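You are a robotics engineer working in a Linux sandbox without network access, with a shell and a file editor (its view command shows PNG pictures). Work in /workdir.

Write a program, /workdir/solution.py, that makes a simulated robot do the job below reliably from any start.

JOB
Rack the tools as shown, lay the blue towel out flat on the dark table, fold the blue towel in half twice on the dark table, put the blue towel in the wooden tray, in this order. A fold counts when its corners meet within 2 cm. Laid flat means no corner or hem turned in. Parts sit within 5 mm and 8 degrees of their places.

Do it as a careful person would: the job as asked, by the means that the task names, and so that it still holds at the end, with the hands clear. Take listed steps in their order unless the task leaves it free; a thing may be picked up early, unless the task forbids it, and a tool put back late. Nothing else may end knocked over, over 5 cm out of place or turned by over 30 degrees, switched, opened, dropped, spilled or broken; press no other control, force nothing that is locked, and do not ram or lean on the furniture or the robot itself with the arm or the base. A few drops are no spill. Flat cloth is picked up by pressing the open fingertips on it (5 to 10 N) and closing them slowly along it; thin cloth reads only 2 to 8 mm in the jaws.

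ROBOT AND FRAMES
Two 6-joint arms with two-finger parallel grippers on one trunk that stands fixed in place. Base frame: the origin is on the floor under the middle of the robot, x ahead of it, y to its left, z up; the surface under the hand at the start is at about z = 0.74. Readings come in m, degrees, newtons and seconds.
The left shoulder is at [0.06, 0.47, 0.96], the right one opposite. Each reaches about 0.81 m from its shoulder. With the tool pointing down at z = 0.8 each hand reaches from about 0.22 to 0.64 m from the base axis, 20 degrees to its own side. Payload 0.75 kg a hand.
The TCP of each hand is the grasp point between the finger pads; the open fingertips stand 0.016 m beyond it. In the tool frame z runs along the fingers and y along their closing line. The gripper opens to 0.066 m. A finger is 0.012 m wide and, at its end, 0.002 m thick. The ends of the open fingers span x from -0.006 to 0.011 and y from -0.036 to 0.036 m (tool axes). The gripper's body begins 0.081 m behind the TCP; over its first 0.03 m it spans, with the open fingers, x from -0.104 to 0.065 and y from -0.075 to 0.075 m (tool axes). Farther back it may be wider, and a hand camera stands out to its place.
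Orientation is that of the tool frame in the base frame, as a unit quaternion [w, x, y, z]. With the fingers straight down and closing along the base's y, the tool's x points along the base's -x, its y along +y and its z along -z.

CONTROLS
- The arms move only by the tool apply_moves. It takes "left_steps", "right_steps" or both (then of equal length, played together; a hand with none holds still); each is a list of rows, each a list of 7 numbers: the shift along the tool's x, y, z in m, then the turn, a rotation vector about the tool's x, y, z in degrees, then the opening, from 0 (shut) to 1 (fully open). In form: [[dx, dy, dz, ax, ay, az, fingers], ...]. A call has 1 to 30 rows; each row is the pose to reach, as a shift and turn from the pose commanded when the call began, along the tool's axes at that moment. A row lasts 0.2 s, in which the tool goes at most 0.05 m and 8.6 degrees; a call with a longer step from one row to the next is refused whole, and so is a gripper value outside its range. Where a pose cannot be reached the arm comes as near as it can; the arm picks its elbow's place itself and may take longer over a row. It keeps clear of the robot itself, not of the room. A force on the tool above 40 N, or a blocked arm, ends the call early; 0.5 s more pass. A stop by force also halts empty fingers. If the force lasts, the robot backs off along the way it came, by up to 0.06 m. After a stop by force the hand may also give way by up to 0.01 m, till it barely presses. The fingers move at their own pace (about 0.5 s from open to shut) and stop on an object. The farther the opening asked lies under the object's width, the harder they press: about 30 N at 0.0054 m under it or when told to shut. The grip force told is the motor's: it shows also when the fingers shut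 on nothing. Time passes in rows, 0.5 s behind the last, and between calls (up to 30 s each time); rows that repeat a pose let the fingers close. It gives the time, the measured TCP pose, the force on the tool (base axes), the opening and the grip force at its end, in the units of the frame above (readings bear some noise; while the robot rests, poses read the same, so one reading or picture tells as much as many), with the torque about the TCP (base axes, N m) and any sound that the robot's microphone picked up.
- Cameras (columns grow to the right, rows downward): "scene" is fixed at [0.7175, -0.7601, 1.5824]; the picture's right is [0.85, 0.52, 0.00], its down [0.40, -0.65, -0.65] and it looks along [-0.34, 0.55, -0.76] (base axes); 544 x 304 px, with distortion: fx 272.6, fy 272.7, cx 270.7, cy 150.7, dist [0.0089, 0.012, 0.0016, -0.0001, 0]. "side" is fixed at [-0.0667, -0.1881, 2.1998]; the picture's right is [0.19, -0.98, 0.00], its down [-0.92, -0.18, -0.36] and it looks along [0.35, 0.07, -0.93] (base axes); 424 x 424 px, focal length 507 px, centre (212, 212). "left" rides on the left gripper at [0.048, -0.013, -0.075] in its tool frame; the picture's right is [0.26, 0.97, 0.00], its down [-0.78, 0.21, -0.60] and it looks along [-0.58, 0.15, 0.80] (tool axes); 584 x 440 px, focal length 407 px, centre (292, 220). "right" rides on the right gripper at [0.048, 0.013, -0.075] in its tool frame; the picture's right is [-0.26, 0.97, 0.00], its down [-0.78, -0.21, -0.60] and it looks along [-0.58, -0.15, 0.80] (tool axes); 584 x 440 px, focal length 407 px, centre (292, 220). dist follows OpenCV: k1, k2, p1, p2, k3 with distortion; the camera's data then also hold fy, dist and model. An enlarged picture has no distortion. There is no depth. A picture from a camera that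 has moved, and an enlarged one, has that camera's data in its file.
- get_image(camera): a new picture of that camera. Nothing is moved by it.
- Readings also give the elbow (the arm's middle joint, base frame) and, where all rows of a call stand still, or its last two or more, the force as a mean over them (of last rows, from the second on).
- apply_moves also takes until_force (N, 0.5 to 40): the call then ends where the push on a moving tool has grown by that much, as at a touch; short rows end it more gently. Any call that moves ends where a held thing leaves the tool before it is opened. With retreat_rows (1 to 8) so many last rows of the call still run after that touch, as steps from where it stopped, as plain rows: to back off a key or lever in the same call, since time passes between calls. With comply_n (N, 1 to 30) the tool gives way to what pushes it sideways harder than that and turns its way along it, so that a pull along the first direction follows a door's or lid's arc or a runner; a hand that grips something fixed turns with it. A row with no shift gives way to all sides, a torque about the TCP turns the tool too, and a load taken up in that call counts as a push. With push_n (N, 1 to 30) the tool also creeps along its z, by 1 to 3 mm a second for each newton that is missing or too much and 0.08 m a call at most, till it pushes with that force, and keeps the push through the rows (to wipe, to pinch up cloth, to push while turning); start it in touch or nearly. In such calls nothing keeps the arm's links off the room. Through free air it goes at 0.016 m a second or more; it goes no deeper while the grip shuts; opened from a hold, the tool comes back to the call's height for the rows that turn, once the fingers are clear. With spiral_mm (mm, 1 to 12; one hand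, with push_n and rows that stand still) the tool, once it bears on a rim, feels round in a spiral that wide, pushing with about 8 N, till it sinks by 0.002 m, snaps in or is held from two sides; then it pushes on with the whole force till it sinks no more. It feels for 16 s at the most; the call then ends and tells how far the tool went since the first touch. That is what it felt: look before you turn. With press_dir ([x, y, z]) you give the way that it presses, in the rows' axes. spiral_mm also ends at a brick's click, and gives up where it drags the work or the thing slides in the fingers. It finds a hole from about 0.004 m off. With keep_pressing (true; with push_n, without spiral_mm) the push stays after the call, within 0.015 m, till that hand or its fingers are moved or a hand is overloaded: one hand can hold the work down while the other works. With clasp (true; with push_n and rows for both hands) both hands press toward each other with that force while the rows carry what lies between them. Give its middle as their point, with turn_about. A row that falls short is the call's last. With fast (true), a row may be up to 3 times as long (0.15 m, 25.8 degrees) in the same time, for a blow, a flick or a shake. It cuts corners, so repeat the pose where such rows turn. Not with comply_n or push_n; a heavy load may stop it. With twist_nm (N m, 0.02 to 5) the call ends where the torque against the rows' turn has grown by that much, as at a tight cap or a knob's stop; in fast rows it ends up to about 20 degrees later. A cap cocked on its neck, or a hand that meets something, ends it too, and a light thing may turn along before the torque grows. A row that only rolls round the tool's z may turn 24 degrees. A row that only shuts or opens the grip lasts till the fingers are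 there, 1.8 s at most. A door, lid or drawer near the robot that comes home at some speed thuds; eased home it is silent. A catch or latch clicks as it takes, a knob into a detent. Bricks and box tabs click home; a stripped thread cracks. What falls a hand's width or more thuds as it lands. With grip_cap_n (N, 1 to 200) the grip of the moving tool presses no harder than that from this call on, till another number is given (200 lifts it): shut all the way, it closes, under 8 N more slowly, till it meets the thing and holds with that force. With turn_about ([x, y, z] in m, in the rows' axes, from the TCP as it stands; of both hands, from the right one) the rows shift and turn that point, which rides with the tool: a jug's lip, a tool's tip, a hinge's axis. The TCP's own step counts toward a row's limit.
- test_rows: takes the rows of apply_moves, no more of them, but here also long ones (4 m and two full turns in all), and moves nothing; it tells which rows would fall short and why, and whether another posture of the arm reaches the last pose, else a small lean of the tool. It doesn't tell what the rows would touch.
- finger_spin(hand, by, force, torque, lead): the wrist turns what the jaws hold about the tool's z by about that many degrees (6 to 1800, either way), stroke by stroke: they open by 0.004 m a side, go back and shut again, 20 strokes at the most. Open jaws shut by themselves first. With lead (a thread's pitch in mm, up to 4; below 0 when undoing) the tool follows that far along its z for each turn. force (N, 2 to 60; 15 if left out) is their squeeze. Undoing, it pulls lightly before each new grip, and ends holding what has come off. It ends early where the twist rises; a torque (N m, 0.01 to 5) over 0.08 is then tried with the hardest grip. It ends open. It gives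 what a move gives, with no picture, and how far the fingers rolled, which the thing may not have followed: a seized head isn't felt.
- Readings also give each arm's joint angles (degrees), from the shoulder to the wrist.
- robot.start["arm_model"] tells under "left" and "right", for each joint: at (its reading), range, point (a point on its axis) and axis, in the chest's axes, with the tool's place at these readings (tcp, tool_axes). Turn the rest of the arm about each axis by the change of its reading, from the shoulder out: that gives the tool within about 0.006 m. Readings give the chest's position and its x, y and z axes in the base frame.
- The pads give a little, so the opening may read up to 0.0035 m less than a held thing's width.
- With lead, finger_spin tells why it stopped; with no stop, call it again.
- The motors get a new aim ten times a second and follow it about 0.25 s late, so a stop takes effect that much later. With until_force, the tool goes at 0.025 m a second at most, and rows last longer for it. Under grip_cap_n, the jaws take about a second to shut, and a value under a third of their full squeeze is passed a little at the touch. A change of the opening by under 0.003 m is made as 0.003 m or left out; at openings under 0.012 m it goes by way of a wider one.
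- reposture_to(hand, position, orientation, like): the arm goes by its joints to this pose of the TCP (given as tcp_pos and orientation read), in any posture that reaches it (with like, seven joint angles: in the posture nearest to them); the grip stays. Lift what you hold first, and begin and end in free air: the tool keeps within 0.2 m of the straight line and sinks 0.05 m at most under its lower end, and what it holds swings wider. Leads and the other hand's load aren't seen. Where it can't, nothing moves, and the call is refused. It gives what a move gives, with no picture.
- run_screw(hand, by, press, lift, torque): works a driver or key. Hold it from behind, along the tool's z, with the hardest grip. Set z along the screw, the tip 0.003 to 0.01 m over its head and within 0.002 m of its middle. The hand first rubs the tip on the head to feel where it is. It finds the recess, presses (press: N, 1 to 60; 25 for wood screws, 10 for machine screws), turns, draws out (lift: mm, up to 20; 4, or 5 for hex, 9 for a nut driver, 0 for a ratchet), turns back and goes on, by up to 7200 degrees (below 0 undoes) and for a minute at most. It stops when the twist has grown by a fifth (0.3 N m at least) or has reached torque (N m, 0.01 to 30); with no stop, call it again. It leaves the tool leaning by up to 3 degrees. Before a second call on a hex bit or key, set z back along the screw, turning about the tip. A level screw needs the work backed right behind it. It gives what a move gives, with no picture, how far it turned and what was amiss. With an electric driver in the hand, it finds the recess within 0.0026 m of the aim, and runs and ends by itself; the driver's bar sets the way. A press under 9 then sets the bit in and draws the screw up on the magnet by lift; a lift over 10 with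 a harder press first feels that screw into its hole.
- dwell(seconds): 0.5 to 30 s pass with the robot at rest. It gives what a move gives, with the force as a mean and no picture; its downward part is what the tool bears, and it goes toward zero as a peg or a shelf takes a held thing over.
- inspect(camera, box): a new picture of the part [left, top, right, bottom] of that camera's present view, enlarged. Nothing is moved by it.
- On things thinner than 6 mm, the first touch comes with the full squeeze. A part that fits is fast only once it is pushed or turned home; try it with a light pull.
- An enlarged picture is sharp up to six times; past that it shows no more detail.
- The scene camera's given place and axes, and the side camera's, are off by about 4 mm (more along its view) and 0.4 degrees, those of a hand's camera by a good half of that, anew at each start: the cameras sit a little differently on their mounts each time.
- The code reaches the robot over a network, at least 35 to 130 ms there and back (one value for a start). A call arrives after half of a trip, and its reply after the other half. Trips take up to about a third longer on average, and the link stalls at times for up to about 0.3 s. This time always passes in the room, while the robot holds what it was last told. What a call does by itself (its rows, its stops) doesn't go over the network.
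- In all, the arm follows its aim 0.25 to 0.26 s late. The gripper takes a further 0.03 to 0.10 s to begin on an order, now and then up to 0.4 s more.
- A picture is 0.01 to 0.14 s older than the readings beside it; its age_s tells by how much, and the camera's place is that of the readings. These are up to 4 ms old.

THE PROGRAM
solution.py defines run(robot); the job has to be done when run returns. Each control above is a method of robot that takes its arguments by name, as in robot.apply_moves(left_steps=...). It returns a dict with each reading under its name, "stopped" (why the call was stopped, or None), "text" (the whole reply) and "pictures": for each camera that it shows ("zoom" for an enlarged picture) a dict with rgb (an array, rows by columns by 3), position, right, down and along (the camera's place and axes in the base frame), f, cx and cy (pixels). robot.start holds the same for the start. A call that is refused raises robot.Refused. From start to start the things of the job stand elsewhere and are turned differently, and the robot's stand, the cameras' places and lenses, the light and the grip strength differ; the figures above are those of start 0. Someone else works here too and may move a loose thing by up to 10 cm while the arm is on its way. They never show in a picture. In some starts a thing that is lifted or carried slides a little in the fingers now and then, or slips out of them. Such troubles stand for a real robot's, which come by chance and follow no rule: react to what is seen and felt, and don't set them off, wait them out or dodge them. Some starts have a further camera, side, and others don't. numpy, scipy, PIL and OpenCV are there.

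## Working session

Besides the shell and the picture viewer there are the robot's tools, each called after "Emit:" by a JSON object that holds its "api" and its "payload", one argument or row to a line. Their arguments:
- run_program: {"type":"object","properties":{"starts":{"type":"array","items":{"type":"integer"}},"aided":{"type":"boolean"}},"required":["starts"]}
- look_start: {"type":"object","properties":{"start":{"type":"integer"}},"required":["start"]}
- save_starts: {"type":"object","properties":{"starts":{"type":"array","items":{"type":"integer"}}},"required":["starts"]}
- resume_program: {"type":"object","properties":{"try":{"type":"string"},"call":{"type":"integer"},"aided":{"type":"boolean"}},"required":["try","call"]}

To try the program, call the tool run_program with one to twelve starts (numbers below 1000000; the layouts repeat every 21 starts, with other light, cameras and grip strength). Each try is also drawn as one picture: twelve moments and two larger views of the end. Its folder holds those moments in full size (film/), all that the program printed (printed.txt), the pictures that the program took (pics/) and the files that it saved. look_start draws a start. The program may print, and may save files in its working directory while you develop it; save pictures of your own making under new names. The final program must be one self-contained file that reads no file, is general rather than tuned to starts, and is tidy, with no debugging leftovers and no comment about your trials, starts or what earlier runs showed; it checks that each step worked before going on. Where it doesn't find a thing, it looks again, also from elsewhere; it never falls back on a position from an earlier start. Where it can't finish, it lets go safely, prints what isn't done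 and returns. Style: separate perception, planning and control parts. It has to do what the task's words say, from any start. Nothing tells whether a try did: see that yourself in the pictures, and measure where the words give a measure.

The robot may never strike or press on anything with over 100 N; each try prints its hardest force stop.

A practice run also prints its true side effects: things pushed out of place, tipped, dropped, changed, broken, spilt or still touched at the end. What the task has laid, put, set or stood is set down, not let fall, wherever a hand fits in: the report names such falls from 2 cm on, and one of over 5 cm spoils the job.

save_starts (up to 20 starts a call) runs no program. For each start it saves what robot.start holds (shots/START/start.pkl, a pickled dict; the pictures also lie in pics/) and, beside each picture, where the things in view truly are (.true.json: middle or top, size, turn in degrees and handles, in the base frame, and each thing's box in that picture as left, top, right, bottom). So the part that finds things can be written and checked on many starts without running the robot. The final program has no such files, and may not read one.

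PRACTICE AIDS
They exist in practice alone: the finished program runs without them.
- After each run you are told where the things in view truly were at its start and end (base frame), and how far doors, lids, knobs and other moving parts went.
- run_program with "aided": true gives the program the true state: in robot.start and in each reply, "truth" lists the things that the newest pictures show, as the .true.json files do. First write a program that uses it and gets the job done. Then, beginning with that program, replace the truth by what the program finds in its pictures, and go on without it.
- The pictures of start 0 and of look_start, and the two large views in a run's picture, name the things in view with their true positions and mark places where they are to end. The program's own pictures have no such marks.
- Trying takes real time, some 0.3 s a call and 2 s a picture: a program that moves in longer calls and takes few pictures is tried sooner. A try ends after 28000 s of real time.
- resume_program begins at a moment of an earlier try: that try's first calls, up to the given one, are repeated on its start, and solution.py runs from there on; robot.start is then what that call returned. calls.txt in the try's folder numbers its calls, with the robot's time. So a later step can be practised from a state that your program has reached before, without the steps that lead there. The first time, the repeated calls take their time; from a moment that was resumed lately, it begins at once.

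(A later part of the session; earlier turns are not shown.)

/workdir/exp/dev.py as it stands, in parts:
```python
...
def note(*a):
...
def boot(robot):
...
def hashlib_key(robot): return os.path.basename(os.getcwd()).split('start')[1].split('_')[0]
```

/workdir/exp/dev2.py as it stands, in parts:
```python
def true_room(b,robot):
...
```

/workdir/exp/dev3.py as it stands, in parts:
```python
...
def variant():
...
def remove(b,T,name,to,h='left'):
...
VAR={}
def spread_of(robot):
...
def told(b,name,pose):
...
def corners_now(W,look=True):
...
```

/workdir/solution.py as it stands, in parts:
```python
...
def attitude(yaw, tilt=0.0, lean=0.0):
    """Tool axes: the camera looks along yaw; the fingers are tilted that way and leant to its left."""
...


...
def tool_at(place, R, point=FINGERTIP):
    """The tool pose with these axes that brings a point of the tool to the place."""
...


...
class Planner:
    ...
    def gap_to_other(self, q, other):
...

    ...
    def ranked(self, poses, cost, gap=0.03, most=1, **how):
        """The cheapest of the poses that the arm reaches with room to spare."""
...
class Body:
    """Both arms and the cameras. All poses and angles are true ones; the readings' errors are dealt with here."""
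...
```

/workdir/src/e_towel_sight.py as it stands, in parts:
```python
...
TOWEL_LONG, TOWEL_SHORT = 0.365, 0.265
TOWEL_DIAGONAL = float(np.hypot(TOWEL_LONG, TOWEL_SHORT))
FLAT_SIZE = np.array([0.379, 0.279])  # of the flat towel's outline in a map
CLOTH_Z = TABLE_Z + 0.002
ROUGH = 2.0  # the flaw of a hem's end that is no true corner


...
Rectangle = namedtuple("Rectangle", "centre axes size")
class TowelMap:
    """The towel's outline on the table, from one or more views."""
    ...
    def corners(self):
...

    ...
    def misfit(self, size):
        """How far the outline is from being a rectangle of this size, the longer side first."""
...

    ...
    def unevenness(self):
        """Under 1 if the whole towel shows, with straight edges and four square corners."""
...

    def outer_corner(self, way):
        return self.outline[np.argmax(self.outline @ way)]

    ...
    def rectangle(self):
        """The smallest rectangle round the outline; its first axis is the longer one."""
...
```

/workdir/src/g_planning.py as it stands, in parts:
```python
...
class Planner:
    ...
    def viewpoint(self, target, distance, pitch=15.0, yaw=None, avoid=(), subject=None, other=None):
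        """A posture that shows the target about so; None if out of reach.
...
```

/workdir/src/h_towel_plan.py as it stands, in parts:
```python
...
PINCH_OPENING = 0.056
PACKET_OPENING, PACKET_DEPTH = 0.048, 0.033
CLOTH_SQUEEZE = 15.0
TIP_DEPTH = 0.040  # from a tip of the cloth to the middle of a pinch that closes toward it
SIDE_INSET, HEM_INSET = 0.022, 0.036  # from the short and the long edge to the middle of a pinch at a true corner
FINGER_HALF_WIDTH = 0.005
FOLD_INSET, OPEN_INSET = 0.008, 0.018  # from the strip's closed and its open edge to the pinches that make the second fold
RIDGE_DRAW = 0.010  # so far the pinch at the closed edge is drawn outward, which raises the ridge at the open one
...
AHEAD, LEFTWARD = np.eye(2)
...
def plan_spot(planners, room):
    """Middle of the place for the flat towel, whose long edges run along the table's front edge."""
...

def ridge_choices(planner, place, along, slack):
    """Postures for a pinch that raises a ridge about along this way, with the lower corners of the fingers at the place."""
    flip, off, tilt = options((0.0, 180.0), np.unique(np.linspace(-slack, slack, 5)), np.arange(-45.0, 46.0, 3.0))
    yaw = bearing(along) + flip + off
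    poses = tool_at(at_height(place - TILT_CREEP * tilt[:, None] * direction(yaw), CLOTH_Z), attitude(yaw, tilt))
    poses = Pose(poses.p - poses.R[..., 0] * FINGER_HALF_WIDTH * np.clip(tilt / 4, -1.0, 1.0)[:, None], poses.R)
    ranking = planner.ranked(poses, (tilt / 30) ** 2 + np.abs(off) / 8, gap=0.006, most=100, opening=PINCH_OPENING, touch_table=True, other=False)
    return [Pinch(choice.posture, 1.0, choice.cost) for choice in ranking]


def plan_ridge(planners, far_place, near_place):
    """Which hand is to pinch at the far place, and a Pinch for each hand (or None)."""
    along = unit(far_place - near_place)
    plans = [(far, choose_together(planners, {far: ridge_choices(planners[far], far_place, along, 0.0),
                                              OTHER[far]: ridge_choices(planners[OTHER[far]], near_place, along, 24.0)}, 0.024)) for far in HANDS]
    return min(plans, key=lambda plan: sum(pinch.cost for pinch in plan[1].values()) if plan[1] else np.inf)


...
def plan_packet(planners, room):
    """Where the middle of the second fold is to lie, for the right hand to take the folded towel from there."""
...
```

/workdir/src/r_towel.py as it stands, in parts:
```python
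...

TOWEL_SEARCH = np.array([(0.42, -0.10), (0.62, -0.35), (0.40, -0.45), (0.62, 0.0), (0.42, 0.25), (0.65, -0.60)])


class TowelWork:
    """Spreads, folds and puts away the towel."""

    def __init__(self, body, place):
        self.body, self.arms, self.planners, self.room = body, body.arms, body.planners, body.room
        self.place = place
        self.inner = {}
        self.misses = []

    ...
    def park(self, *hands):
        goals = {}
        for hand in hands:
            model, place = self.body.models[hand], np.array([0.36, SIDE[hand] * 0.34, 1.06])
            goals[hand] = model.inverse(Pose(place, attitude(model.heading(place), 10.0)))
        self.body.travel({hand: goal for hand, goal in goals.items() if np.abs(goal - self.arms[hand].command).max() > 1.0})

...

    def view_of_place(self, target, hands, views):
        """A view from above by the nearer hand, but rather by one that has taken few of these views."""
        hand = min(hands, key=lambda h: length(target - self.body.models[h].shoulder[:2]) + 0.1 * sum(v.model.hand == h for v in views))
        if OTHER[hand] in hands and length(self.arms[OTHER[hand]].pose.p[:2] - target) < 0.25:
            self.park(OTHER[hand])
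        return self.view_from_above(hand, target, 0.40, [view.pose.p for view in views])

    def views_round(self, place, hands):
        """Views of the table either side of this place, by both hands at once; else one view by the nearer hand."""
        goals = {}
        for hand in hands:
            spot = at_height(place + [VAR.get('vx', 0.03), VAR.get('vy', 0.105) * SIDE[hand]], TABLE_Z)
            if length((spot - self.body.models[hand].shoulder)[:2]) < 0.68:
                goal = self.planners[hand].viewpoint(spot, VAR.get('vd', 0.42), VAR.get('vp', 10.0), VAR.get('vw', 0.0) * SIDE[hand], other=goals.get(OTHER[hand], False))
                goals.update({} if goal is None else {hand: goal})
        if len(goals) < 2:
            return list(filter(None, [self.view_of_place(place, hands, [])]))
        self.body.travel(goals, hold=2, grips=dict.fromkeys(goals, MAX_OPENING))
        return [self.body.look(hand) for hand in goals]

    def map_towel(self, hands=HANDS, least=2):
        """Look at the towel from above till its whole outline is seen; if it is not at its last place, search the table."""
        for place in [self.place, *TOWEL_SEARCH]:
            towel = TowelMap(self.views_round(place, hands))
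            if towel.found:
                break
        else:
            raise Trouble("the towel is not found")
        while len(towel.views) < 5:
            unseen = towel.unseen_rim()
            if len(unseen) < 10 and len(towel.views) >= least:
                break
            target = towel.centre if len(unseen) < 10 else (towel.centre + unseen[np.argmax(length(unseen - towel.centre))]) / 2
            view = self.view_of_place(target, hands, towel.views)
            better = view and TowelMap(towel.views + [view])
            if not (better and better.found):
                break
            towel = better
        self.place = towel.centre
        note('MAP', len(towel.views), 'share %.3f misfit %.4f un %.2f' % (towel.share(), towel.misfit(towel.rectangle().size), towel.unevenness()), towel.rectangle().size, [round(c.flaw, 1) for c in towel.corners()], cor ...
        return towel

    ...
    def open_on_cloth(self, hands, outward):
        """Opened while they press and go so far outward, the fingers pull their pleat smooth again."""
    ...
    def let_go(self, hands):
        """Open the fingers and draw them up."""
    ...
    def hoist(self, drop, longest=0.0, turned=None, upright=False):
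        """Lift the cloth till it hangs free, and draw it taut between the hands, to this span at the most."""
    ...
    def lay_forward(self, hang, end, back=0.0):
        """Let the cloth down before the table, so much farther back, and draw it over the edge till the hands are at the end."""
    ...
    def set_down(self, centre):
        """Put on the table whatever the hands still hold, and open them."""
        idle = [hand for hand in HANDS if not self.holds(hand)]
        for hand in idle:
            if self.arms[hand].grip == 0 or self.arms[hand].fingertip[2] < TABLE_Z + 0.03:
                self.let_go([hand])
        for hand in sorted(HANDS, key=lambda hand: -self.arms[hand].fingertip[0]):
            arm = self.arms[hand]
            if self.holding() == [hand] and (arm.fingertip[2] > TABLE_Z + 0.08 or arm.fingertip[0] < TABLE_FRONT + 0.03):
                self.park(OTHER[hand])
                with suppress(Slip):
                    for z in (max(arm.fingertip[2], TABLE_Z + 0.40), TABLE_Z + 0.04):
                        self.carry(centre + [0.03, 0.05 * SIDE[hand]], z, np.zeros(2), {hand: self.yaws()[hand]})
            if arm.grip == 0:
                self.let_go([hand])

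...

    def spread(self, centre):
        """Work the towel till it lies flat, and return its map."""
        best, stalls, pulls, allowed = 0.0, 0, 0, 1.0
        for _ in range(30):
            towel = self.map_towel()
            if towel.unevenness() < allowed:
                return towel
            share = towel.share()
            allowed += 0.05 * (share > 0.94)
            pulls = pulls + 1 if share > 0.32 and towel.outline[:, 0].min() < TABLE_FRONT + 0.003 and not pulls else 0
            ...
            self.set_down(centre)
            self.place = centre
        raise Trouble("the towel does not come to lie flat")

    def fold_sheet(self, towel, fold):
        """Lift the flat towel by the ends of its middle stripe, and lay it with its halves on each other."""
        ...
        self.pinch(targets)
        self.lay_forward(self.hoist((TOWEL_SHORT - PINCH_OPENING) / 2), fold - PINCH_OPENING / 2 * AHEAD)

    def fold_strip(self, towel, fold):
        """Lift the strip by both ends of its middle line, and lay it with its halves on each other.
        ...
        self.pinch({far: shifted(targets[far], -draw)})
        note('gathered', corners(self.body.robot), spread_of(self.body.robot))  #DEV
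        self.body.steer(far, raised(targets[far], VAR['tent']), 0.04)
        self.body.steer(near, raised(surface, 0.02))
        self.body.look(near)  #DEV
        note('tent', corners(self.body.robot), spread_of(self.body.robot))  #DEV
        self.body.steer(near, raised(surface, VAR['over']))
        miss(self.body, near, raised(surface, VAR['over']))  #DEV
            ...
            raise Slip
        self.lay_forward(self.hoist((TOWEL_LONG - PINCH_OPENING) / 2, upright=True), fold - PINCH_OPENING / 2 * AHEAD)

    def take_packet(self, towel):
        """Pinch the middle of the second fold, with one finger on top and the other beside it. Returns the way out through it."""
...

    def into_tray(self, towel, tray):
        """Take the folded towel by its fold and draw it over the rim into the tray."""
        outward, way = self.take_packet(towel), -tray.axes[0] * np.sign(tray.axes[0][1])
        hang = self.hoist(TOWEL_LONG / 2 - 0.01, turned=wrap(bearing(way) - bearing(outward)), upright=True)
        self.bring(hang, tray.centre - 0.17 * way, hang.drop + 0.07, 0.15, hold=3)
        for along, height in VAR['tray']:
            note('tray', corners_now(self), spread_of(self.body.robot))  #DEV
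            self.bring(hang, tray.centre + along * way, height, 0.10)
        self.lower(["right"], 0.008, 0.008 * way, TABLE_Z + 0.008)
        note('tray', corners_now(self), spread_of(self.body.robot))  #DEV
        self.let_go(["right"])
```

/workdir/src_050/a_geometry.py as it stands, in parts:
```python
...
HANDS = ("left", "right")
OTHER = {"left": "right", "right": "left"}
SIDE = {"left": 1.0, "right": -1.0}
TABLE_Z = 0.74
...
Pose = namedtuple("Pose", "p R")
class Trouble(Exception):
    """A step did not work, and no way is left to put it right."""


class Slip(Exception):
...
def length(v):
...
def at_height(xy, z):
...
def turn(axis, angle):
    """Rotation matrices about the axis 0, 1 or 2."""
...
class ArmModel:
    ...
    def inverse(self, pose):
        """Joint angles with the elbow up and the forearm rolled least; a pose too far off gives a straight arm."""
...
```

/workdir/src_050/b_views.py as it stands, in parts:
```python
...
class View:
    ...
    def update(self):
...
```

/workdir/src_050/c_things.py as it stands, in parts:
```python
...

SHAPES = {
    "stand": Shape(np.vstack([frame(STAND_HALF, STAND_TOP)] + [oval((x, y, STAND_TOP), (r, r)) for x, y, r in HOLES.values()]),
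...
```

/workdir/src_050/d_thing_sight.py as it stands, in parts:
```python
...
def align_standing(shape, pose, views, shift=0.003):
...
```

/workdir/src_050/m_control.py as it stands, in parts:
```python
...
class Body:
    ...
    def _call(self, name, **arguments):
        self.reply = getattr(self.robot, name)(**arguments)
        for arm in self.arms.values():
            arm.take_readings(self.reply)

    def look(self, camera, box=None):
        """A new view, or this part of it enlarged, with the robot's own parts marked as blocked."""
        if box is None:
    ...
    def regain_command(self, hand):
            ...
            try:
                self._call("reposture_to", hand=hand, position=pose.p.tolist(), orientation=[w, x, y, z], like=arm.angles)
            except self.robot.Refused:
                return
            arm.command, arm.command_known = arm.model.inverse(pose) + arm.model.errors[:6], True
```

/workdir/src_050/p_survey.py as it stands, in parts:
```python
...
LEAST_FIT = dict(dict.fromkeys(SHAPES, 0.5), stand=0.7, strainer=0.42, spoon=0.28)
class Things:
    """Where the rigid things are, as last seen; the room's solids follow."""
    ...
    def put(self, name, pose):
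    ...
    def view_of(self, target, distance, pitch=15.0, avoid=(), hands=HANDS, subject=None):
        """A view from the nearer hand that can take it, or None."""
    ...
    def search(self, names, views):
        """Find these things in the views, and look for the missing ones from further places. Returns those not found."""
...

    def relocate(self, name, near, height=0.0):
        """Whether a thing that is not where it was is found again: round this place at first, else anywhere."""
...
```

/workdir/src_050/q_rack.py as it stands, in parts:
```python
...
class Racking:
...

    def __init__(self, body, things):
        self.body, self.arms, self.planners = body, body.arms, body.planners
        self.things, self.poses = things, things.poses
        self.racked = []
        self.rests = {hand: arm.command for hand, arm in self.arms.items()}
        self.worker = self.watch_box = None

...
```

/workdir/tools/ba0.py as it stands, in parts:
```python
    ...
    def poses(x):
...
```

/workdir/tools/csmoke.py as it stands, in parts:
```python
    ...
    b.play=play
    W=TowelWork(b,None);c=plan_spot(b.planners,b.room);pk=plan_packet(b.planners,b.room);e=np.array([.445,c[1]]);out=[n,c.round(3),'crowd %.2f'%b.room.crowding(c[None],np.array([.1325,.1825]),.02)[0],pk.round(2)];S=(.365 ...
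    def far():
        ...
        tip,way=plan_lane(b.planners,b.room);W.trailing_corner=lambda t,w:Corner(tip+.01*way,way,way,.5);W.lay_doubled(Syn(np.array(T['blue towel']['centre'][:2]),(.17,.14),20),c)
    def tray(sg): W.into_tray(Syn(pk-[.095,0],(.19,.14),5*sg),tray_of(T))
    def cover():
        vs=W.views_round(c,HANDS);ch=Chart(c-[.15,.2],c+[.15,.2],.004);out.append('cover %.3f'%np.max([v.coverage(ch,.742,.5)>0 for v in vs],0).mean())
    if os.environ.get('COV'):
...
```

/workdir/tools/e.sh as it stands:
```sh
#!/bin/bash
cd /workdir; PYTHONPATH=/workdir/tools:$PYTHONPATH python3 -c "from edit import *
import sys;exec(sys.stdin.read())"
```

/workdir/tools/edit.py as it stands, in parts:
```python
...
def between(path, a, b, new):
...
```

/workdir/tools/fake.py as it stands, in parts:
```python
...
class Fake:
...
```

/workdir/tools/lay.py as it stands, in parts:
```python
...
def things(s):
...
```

```bash
cd /workdir; tools/e.sh <<'EOF'
R='src/r_towel.py'
sub(R,"""place + [VAR.get('vx', 0.03), VAR.get('vy', 0.105) * SIDE[hand]]""","""place + [-0.02, 0.11 * SIDE[hand]]""")
sub(R,"""viewpoint(spot, VAR.get('vd', 0.42), VAR.get('vp', 10.0), VAR.get('vw', 0.0) * SIDE[hand], other""","""viewpoint(spot, 0.45, 14.0, -20.0 * SIDE[hand], other""")
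sub(R,'''    def __init__(self, body, place):
        self.body, self.arms, self.planners, self.room = body, body.arms, body.planners, body.room
        self.place = place
''','''    def __init__(self, body, things):
        self.body, self.arms, self.planners, self.room = body, body.arms, body.planners, body.room
        self.things = things
        self.place = TOWEL_SEARCH[0]
        self.done = 0  # of its steps
''')
sub(R,'''TOWEL_SEARCH = np.array([(0.42, -0.10), (0.62, -0.35), (0.40, -0.45), (0.62, 0.0), (0.42, 0.25), (0.65, -0.60)])
''','''TOWEL_SEARCH = np.array([(0.62, -0.35), (0.42, -0.10), (0.40, -0.45), (0.62, 0.0), (0.42, 0.25), (0.65, -0.60)])
TOWEL_STEPS = ("lay the towel flat", "fold it in half", "fold it in half again", "put it in the tray")
''')
sub(R,'''    def map_towel(self, hands=HANDS, least=2):
        """Look at the towel from above till its whole outline is seen; if it is not at its last place, search the table."""
        for place in [self.place, *TOWEL_SEARCH]:
            towel = TowelMap(self.views_round(place, hands))
''','''    def note_place(self, views):
        towel = TowelMap(views)
        if towel.found:
            self.place = towel.centre

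    def map_towel(self, z=CLOTH_Z):
        """Look at the towel from above till its whole outline is seen; if it is not at its last place, search the table."""
        for place in [self.place, *TOWEL_SEARCH]:
            towel = TowelMap(self.views_round(place), z)
''')
sub(R,'''len(towel.views) >= least:''','''len(towel.views) >= 2:''')
sub(R,'''            view = self.view_of_place(target, hands, towel.views)
            better = view and TowelMap(towel.views + [view])''','''            view = self.view_of_place(target, towel.views)
            better = view and TowelMap(towel.views + [view], z)''')
sub(R,'''    def view_of_place(self, target, hands, views):''','''    def view_of_place(self, target, views):''')
sub(R,'''hand = min(hands, key=lambda h: length(target''','''hand = min(HANDS, key=lambda h: length(target''')
sub(R,'''        if OTHER[hand] in hands and length(self.arms[OTHER[hand]].pose.p[:2] - target) < 0.25:''','''        if length(self.arms[OTHER[hand]].pose.p[:2] - target) < 0.25:''')
sub(R,'''    def views_round(self, place, hands):''','''    def views_round(self, place):''')
sub(R,'''        goals = {}
        for hand in hands:
            spot = at_height(place +''','''        goals = {}
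        for hand in HANDS:
            spot = at_height(place +''')
sub(R,'''[self.view_of_place(place, hands, [])]''','''[self.view_of_place(place, [])]''')
between(R,'''    def spread(self, centre):''','''            if towel.unevenness() < allowed:''','''    def spread(self, towel, centre):
        """Work the towel till it lies flat, and return its map."""
        best, stalls, pulls, allowed = 0.0, 0, 0, 1.0
        for _ in range(30):
''')
sub(R,'''            with suppress(Slip):
                if pulls:''','''            with suppress(Slip, Trouble):
                if pulls:''')
sub(R,'''            self.place = centre
        raise Trouble''','''            self.place = centre
            towel = self.map_towel()
        raise Trouble''')
sub(R,'''                with suppress(Slip):
                    for z in''','''                with suppress(Slip, Trouble):
                    for z in''')
sub(R,'''        self.lay_forward(self.hoist((TOWEL_SHORT - PINCH_OPENING) / 2), fold - PINCH_OPENING / 2 * AHEAD)
''','''        self.place = fold - TOWEL_SHORT / 4 * AHEAD
        self.lay_forward(self.hoist((TOWEL_SHORT - PINCH_OPENING) / 2), fold - PINCH_OPENING / 2 * AHEAD)
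''')
sub(R,'''        self.lay_forward(self.hoist((TOWEL_LONG - PINCH_OPENING) / 2, upright=True)''','''        self.place = fold - TOWEL_LONG / 4 * AHEAD
        self.lay_forward(self.hoist((TOWEL_LONG - PINCH_OPENING) / 2, upright=True)''')
sub(R,'''        note('gathered', corners(self.body.robot), spread_of(self.body.robot))  #DEV
        return outward
''','''        note('gathered', corners(self.body.robot), spread_of(self.body.robot))  #DEV
        if self.arms["right"].width < PACKET_THICKNESS:
            self.open_on_cloth(["right"], PINCH_OPENING / 2)
            raise Slip
        return outward
''')
sub(R,'''        outward, way = self.take_packet(towel), -tray.axes[0] * np.sign(tray.axes[0][1])
''','''        tray = self.find_tray()
        outward, way = self.take_packet(towel), -tray.axes[0] * np.sign(tray.axes[0][1])
        self.place = tray.centre
''')
sub(R,'''    def into_tray(self, towel, tray):''','''    def find_tray(self):
        """The inside of the tray, from a new look at it."""
        if not self.things.sight_again("tray"):
            raise Trouble("the tray is not found")
        pose = self.things.poses["tray"]
        note('tray', told(self.body, 'tray', pose))  #DEV
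        return Rectangle(pose.p[:2], pose.R[:2, :2].T, TRAY_INSIDE)

    def into_tray(self, towel):''')
sub(R,"""        for along, height in VAR['tray']:""","""        for along, height in VAR.get('tray', TRAY_PATH):""")
sub(R,'''        note('tray', corners_now(self), spread_of(self.body.robot))  #DEV
        self.let_go(["right"])
''','''        note('tray', corners_now(self), spread_of(self.body.robot))  #DEV
        self.let_go(["right"])

    def confirmed(self, tried, towel, leeway):
        """How many of the steps the map shows to hold, after so many were tried."""
        if tried == 4 and towel.is_folded(2, leeway + 0.003) and towel.lies_in(self.find_tray()):
            return 4
        if tried >= 3 and towel.is_folded(2, leeway) and abs(towel.rectangle().axes[0] @ AHEAD) > 0.8:
            return 3
        return 2 if tried >= 2 and towel.is_folded(1, leeway) else 0

    def fold_and_store(self):
        """Do the steps in their order. If a map shows that one has gone wrong, the towel is spread anew."""
        centre, tried, leeway = plan_spot(self.planners, self.room), 0, VAR.get('leeway', 0.0)
        for _ in range(40):
            towel = self.map_towel(STAGE_HEIGHTS[tried])
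            self.done = self.confirmed(tried, towel, leeway)
            note('STAGE', tried, self.done, towel.rectangle().size, spread_of(self.body.robot))  #DEV
            if self.done == len(TOWEL_STEPS):
                return
            if self.done == 0:
                leeway += 0.0007 * (tried > 0)
                towel, self.done = self.spread(towel, centre), 1
                note('FLAT')  #DEV
            tried = self.done + 1
            with suppress(Slip, Trouble):
                if tried == 2:
                    self.fold_sheet(towel, np.array([FIRST_FOLD_X, centre[1]]))
                elif tried == 3:
                    self.fold_strip(towel, plan_packet(self.planners, self.room))
                else:
                    self.into_tray(towel)
            self.set_down(centre)
        raise Trouble("the folds do not come out true")
''')
sub(R,'''TOWEL_STEPS = ("lay the towel flat", "fold it in half", "fold it in half again", "put it in the tray")
''','''TOWEL_STEPS = ("lay the towel flat", "fold it in half", "fold it in half again", "put it in the tray")
STAGE_HEIGHTS = CLOTH_Z + np.array([0.0, 0.0, 0.001, 0.003, 0.009])  # of the towel's outline after so many of the steps
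''')
H='src/h_towel_plan.py'
sub(H,'''PACKET_OPENING, PACKET_DEPTH = 0.048, 0.033
''','''PACKET_OPENING, PACKET_DEPTH = 0.048, 0.033
PACKET_THICKNESS = 0.007  # the least that the jaws read with all layers of the folded towel in them
FIRST_FOLD_X = 0.445
# The way of the hand that lays the folded towel in the tray: how far beyond the tray's middle, and how high.
TRAY_PATH = ((-0.16, 0.20), (-0.08, 0.195), (-0.01, 0.11), (0.04, 0.04), (0.06, 0.025))
''')
sub(H,'''def ridge_choices(planner, place, along, slack):
    """Postures for a pinch that raises a ridge about along this way, with the lower corners of the fingers at the place."""''','''def ridge_choices(planner, place, along, slack, easy_tilt):
    """Postures for a pinch that raises a ridge about along this way, with the lower corners of the fingers at the place."""''')
sub(H,'''(tilt / 30) ** 2 + np.abs(off) / 8''','''(tilt / easy_tilt) ** 2 + np.abs(off) / 8''')
sub(H,'''far_place, along, 0.0),''','''far_place, along, 0.0, 30.0),''')
sub(H,'''near_place, along, 24.0)}''','''near_place, along, 24.0, 15.0)}''')
E='src/e_towel_sight.py'
sub(E,'''FLAT_SIZE = np.array([0.379, 0.279])  # of the flat towel's outline in a map
''','''FLAT_SIZE = np.array([0.379, 0.279])  # of the flat towel's outline in a map
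FOLDED_SIZES = {1: np.array([0.379, 0.142]), 2: np.array([0.187, 0.142])}  # likewise, after so many true folds
FOLDED_SPARE = {1: np.array([0.010, 0.005]), 2: np.array([0.006, 0.006])}  # by how much these may be exceeded
''')
sub(E,'''    def outer_corner(self, way):''','''    def is_folded(self, times, leeway):
        """Whether the outline is that of the towel folded so many times with its corners on each other."""
        excess = self.rectangle().size - FOLDED_SIZES[times]
        return (excess < FOLDED_SPARE[times] + leeway).all() and self.misfit(FOLDED_SIZES[times]) < 0.012 + leeway

    def lies_in(self, box):
        return (np.abs((self.outline - box.centre) @ box.axes.T) < box.size / 2 + 0.004).all()

    def outer_corner(self, way):''')
sub('src/c_things.py','''SHAPES = {''','''TRAY_INSIDE = np.array([0.238, 0.188])

SHAPES = {''')
P='src/p_survey.py'
sub(P,'''    def relocate(self, name, near, height=0.0):''','''    def sight_again(self, name):
        """Whether the thing is found by a new look: at its last place, round that, or anywhere."""
        if name not in self.poses:
            return not self.search([name], [])
        view = self.view_of(self.poses[name].p, 0.36, 10.0)
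        found = view and align_standing(SHAPES[name], self.poses[name], [view], 0.003)
        note('again', name, found and round(found.fit, 2))  #DEV
        if not found or found.fit < LEAST_FIT[name]:
            return self.relocate(name, self.poses[name].p)
        self.put(name, found.pose)
        return True

    def relocate(self, name, near, height=0.0):''')
M='src/m_control.py'
sub(M,'''        self.reply = getattr(self.robot, name)(**arguments)
''','''        try:
            self.reply = getattr(self.robot, name)(**arguments)
        except self.robot.Refused as refusal:
            note('REFUSED', name, refusal)  #DEV
            raise Trouble("the robot refused a call: %s" % refusal) from refusal
''')
sub(M,'''            try:
                self._call("reposture_to", hand=hand, position=pose.p.tolist(), orientation=[w, x, y, z], like=arm.angles)
            except self.robot.Refused:
                return
            arm.command, arm.command_known = arm.model.inverse(pose) + arm.model.errors[:6], True
''','''            with suppress(Trouble):
                self._call("reposture_to", hand=hand, position=pose.p.tolist(), orientation=[w, x, y, z], like=arm.angles)
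                arm.command, arm.command_known = arm.model.inverse(pose) + arm.model.errors[:6], True
''')
sub('src/a_geometry.py','''    """A step did not work, and no way is left to put it right."""
''','''    """A step did not work, and no way is left to put it right."""
    def __init__(self, *a): super().__init__(*a); note('TROUBLE', *a, [x.name for x in traceback.extract_stack()][-6:-1])  #DEV
''')
EOF
cat > exp/cl10.py <<'EOF'
TMAX=640
def main(robot):
    b,_=boot(robot);T=true_room(b,robot);X=Things(b);W=TowelWork(b,X);W.place=np.array(T['blue towel']['centre'][:2])
    t=T['wooden tray'];b.room.solids.pop('wooden tray');X.put('tray',Pose(at_height(t['centre'],TABLE_Z),turn(2,t['yaw'])))
    if int(hashlib_key(robot))%21==14: remove(b,T,'shaker cap',np.array([.5,.52]))
    v=variant();VAR.update(tent=.015,over=.006,leeway=.006);VAR.update([{},dict(tent=.022,over=.009)][v%2]);note(VAR)
    while 1: W.fold_and_store();note('DONE')
EOF
tools/build.sh exp/cl10.py; cd tools; sed -i 's/W=TowelWork(b,None)/W=TowelWork(b,X);X.sight_again=lambda n:True/; s/W.views_round(c,HANDS)/W.views_round(c)/g; s/,5\*sg),tray_of(T))/,5*sg))/; s/g\[.corners.\]=g/g["told"]=g["corners"]=g/' csmoke.py; grep -n "width" fake.py | cut -c1-200; V=1 python csmoke.py 0 3 4 5 14 18 2>&1 | cut -c1-250 | head -30; grep -h "edge" /tmp/smoke_start{0,3,4,5,14,18}/o.txt | grep "left\|right" | cut -c1-150
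```

```text
12:            r.update({h+'_tcp_pos':s.P[h].p,h+'_orientation':[w,x,y,z],h+'_force':[0,0,0],h+'_gripper_width':max(s.w[h],s.thick),h+'_finger_force':0,h+'_joint angles':np.insert(q,2,0)})
0 [ 0.415 -0.09 ] crowd 0.00 [ 0.48 -0.08] cover 0.974 map 5 gap 86 dbl 67 gap 142 w+ 62 gap 56 w- 60 gap 73 near 58 gap 75 far 57 gap 107 pull 16 gap 126 f1 30 gap 68 f2 48 gap 9 t+ Slip()@['tray', 'into_tray', 'take_packet'] t- Slip()@['tray', 'int
3 [0.415 0.055] crowd 0.19 [ 0.48 -0.03] cover 1.000 map 6 gap 48 dbl 67 gap 108 w+ 62 gap 58 w- 61 gap 70 near 58 gap 76 far 57 gap 92 pull 16 gap 125 f1 30 gap 68 f2 50 gap 9 t+ Slip()@['tray', 'into_tray', 'take_packet'] t- Slip()@['tray', 'into_t
4 [0.415 0.06 ] crowd 0.00 [ 0.48 -0.03] cover 1.000 map 5 gap 48 dbl 67 gap 108 w+ 62 gap 58 w- 59 gap 106 near 58 gap 76 far 57 gap 94 pull 16 gap 125 f1 30 gap 68 f2 50 gap 9 t+ Slip()@['tray', 'into_tray', 'take_packet'] t- Slip()@['tray', 'into_
5 [ 0.415 -0.03 ] crowd 0.00 [ 0.48 -0.08] cover 1.000 map 5 gap 47 dbl 67 gap 107 w+ 63 gap 75 w- 59 gap 55 near 58 gap 76 far 57 gap 93 pull 15 gap 125 f1 30 gap 68 f2 Slip()@['<lambda>', 'fold_strip', 'hover'] t+ Slip()@['tray', 'into_tray', 'take
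-0.002 ['fold_strip', 'lay_forward', 'bring', 'carry', 'follow']
14 [0.405 0.105] crowd 0.00 [0.48 0.  ] cover 1.000 map 5 gap 74 dbl 67 gap 98 w+ 61 gap 60 w- 58 gap 133 near 58 gap 75 far 57 gap 108 pull 16 gap 126 f1 30 gap 68 f2 55 gap -2 t+ Slip()@['tray', 'into_tray', 'take_packet'] t- Slip()@['tray', 'into_
18 [ 0.415 -0.01 ] crowd 0.00 [ 0.48 -0.08] cover 0.999 map 5 gap 45 dbl 67 gap 130 w+ 63 gap 86 w- 60 gap 55 near 58 gap 77 far 57 gap 80 pull 15 gap 126 f1 29 gap 70 f2 Slip()@['<lambda>', 'fold_strip', 'hover'] t+ Slip()@['tray', 'into_tray', 'tak
 edge right [ 0.4452 -0.09  ] [ 0.3088 -0.09  ] [-0.0007  0.    ] [33, 0] [0, 0]
 edge left [0.4452 0.0555] [0.3088 0.0555] [-0.0007  0.    ] [0, 33] [0, 0]
 edge left [0.4452 0.06  ] [0.3088 0.06  ] [-0.0007  0.    ] [0, 33] [0, 0]
 edge left [0.4452 0.105 ] [0.3088 0.105 ] [-0.0007  0.    ] [15, 21] [0, -156]
```

```bash
cd /workdir/tools; cat > rf.py <<'EOF'
import os,sys
from fake import Fake
import numpy as np
os.chdir('/tmp/smoke_start5');g={'__name__':'sol'};exec(open('/workdir/solution.py').read(),g);globals().update({k:v for k,v in g.items() if k!='__name__'})
b=Body(Fake(5));P=b.planners
for fx in (.445,.47,.42):
  for y in (-.11,-.07,-.03,0,.03,.06,.085,.105):
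    out=[]
    for far in HANDS:
        near=OTHER[far];res=[]
        def feas(h,place,yaw):
            tilt=np.arange(-45.,46,3);poses=tool_at(at_height(np.tile(place,(len(tilt),1)),CLOTH_Z),attitude(yaw+0*tilt,tilt))
            return [(tilt[c.index],c.posture) for c in P[h].ranked(poses,0*tilt,gap=.006,most=100,opening=PINCH_OPENING,touch_table=True,other=False)]
        for fy in (0,180):
          for ny in (0,180):
            F=feas(far,np.array([fx-.015,y]),fy);N=feas(near,np.array([fx-.015-.11,y]),ny)
            for tf,qf in F:
                for tn,qn in N:
                    q={far:qf,near:qn}
                    if P['left'].gap_to_other(q['left'],q['right'])>=.024: res.append((abs(tn),abs(tf),int(tf),int(tn),fy,ny))
        out.append('%s %s'%(far[0],min(res)[2:] if res else None))
    print(fx,y,*out)
EOF
python rf.py
```

```text
0.445 -0.11 l None r None
0.445 -0.07 l None r (-15, 27, 0, 0)
0.445 -0.03 l None r (-3, 33, 0, 0)
0.445 0 l (6, 39, 0, 0) r (6, 39, 0, 0)
0.445 0.03 l (-3, 33, 0, 0) r None
0.445 0.06 l (-9, 30, 0, 0) r None
0.445 0.085 l (-15, 27, 0, 0) r None
0.445 0.105 l None r None
0.47 -0.11 l None r None
0.47 -0.07 l None r (-9, 30, 0, 0)
0.47 -0.03 l None r (3, 36, 0, 0)
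0.47 0 l (12, 45, 0, 0) r (12, 45, 0, 0)
0.47 0.03 l (3, 36, 0, 0) r None
0.47 0.06 l (-3, 33, 0, 0) r None
0.47 0.085 l (-9, 30, 0, 0) r None
0.47 0.105 l None r None
0.42 -0.11 l None r None
0.42 -0.07 l None r (-21, 24, 0, 0)
0.42 -0.03 l None r None
0.42 0 l None r None
0.42 0.03 l None r None
0.42 0.06 l None r None
0.42 0.085 l (-24, 21, 0, 0) r None
0.42 0.105 l None r None
```

```bash
cd /workdir; tools/e.sh <<'EOF'
H='src/h_towel_plan.py'
sub(H,'''slack, easy_tilt):''','''slack):''')
sub(H,'''(tilt / easy_tilt) ** 2''','''(tilt / 30) ** 2''')
sub(H,'''far_place, along, 0.0, 30.0),''','''far_place, along, 0.0),''')
sub(H,'''near_place, along, 24.0, 15.0)}''','''near_place, along, 24.0)}''')
EOF
tools/build.sh exp/cl10.py; cd tools; sed -i 's/    def tray(sg): W/    def tray(sg): g["PACKET_THICKNESS"]=0;W/' csmoke.py; ONLY="f2 t+ t-" V=1 python csmoke.py 2>&1 | cut -c1-150 | head -30
```

```text
0 [ 0.415 -0.09 ] crowd 0.00 [ 0.48 -0.08] f2 47 gap 9 t+ 34 gap 271 t- 32 gap 284 []
1 [ 0.415 -0.055] crowd 1.38 [ 0.48 -0.08] f2 47 gap 9 t+ 34 gap 271 t- 32 gap 284 []
2 [ 0.415 -0.09 ] crowd 0.00 [ 0.48 -0.08] f2 47 gap 9 t+ 34 gap 271 t- 32 gap 284 []
3 [0.415 0.055] crowd 0.19 [ 0.48 -0.03] f2 50 gap 9 t+ 34 gap 250 t- 32 gap 260 []
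4 [0.415 0.06 ] crowd 0.00 [ 0.48 -0.03] f2 49 gap 9 t+ 35 gap 255 t- 32 gap 251 []
5 [ 0.415 -0.03 ] crowd 0.00 [ 0.48 -0.08] f2 47 gap 9 t+ 34 gap 271 t- 32 gap 284 []
6 [0.415 0.05 ] crowd 0.00 [ 0.48 -0.06] f2 49 gap 9 t+ 34 gap 267 t- 32 gap 264 []
7 [ 0.405 -0.055] crowd 0.00 [ 0.48 -0.08] f2 48 gap 9 t+ 34 gap 271 t- 32 gap 284 []
8 [0.415 0.015] crowd 0.00 [ 0.48 -0.08] f2 45 gap 15 t+ 34 gap 271 t- 32 gap 284 []
9 [ 0.415 -0.115] crowd 0.00 [ 0.48 -0.08] f2 46 gap 14 t+ 34 gap 271 t- 32 gap 284 []
10 [0.415 0.005] crowd 0.00 [ 0.48 -0.08] f2 45 gap 14 t+ 34 gap 271 t- 32 gap 284 []
11 [ 0.415 -0.11 ] crowd 0.15 [ 0.48 -0.08] f2 48 gap 9 t+ 34 gap 271 t- 32 gap 284 []
12 [ 0.41 -0.02] crowd 0.00 [ 0.48 -0.08] f2 45 gap 16 t+ 34 gap 271 t- 32 gap 284 []
13 [ 0.405 -0.115] crowd 0.08 [ 0.48 -0.08] f2 46 gap 14 t+ 34 gap 271 t- 32 gap 284 []
14 [0.405 0.105] crowd 0.00 [0.48 0.  ] f2 48 gap 9 t+ 35 gap 246 t- 32 gap 247 []
15 [0.415 0.005] crowd 0.00 [ 0.48 -0.08] f2 45 gap 14 t+ 34 gap 268 t- 32 gap 279 []
16 [ 0.415 -0.095] crowd 0.00 [ 0.48 -0.08] f2 48 gap 9 t+ 34 gap 271 t- 32 gap 284 []
17 [ 0.415 -0.005] crowd 0.00 [ 0.48 -0.08] f2 46 gap 20 t+ 34 gap 271 t- 32 gap 284 []
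18 [ 0.415 -0.01 ] crowd 0.00 [ 0.48 -0.08] f2 45 gap 20 t+ 34 gap 271 t- 32 gap 284 []
19 [ 0.415 -0.075] crowd 0.00 [ 0.48 -0.08] f2 48 gap 9 t+ 34 gap 271 t- 32 gap 284 []
20 [0.415 0.01 ] crowd 0.00 [ 0.48 -0.08] f2 45 gap 14 t+ 34 gap 271 t- 32 gap 284 []
```

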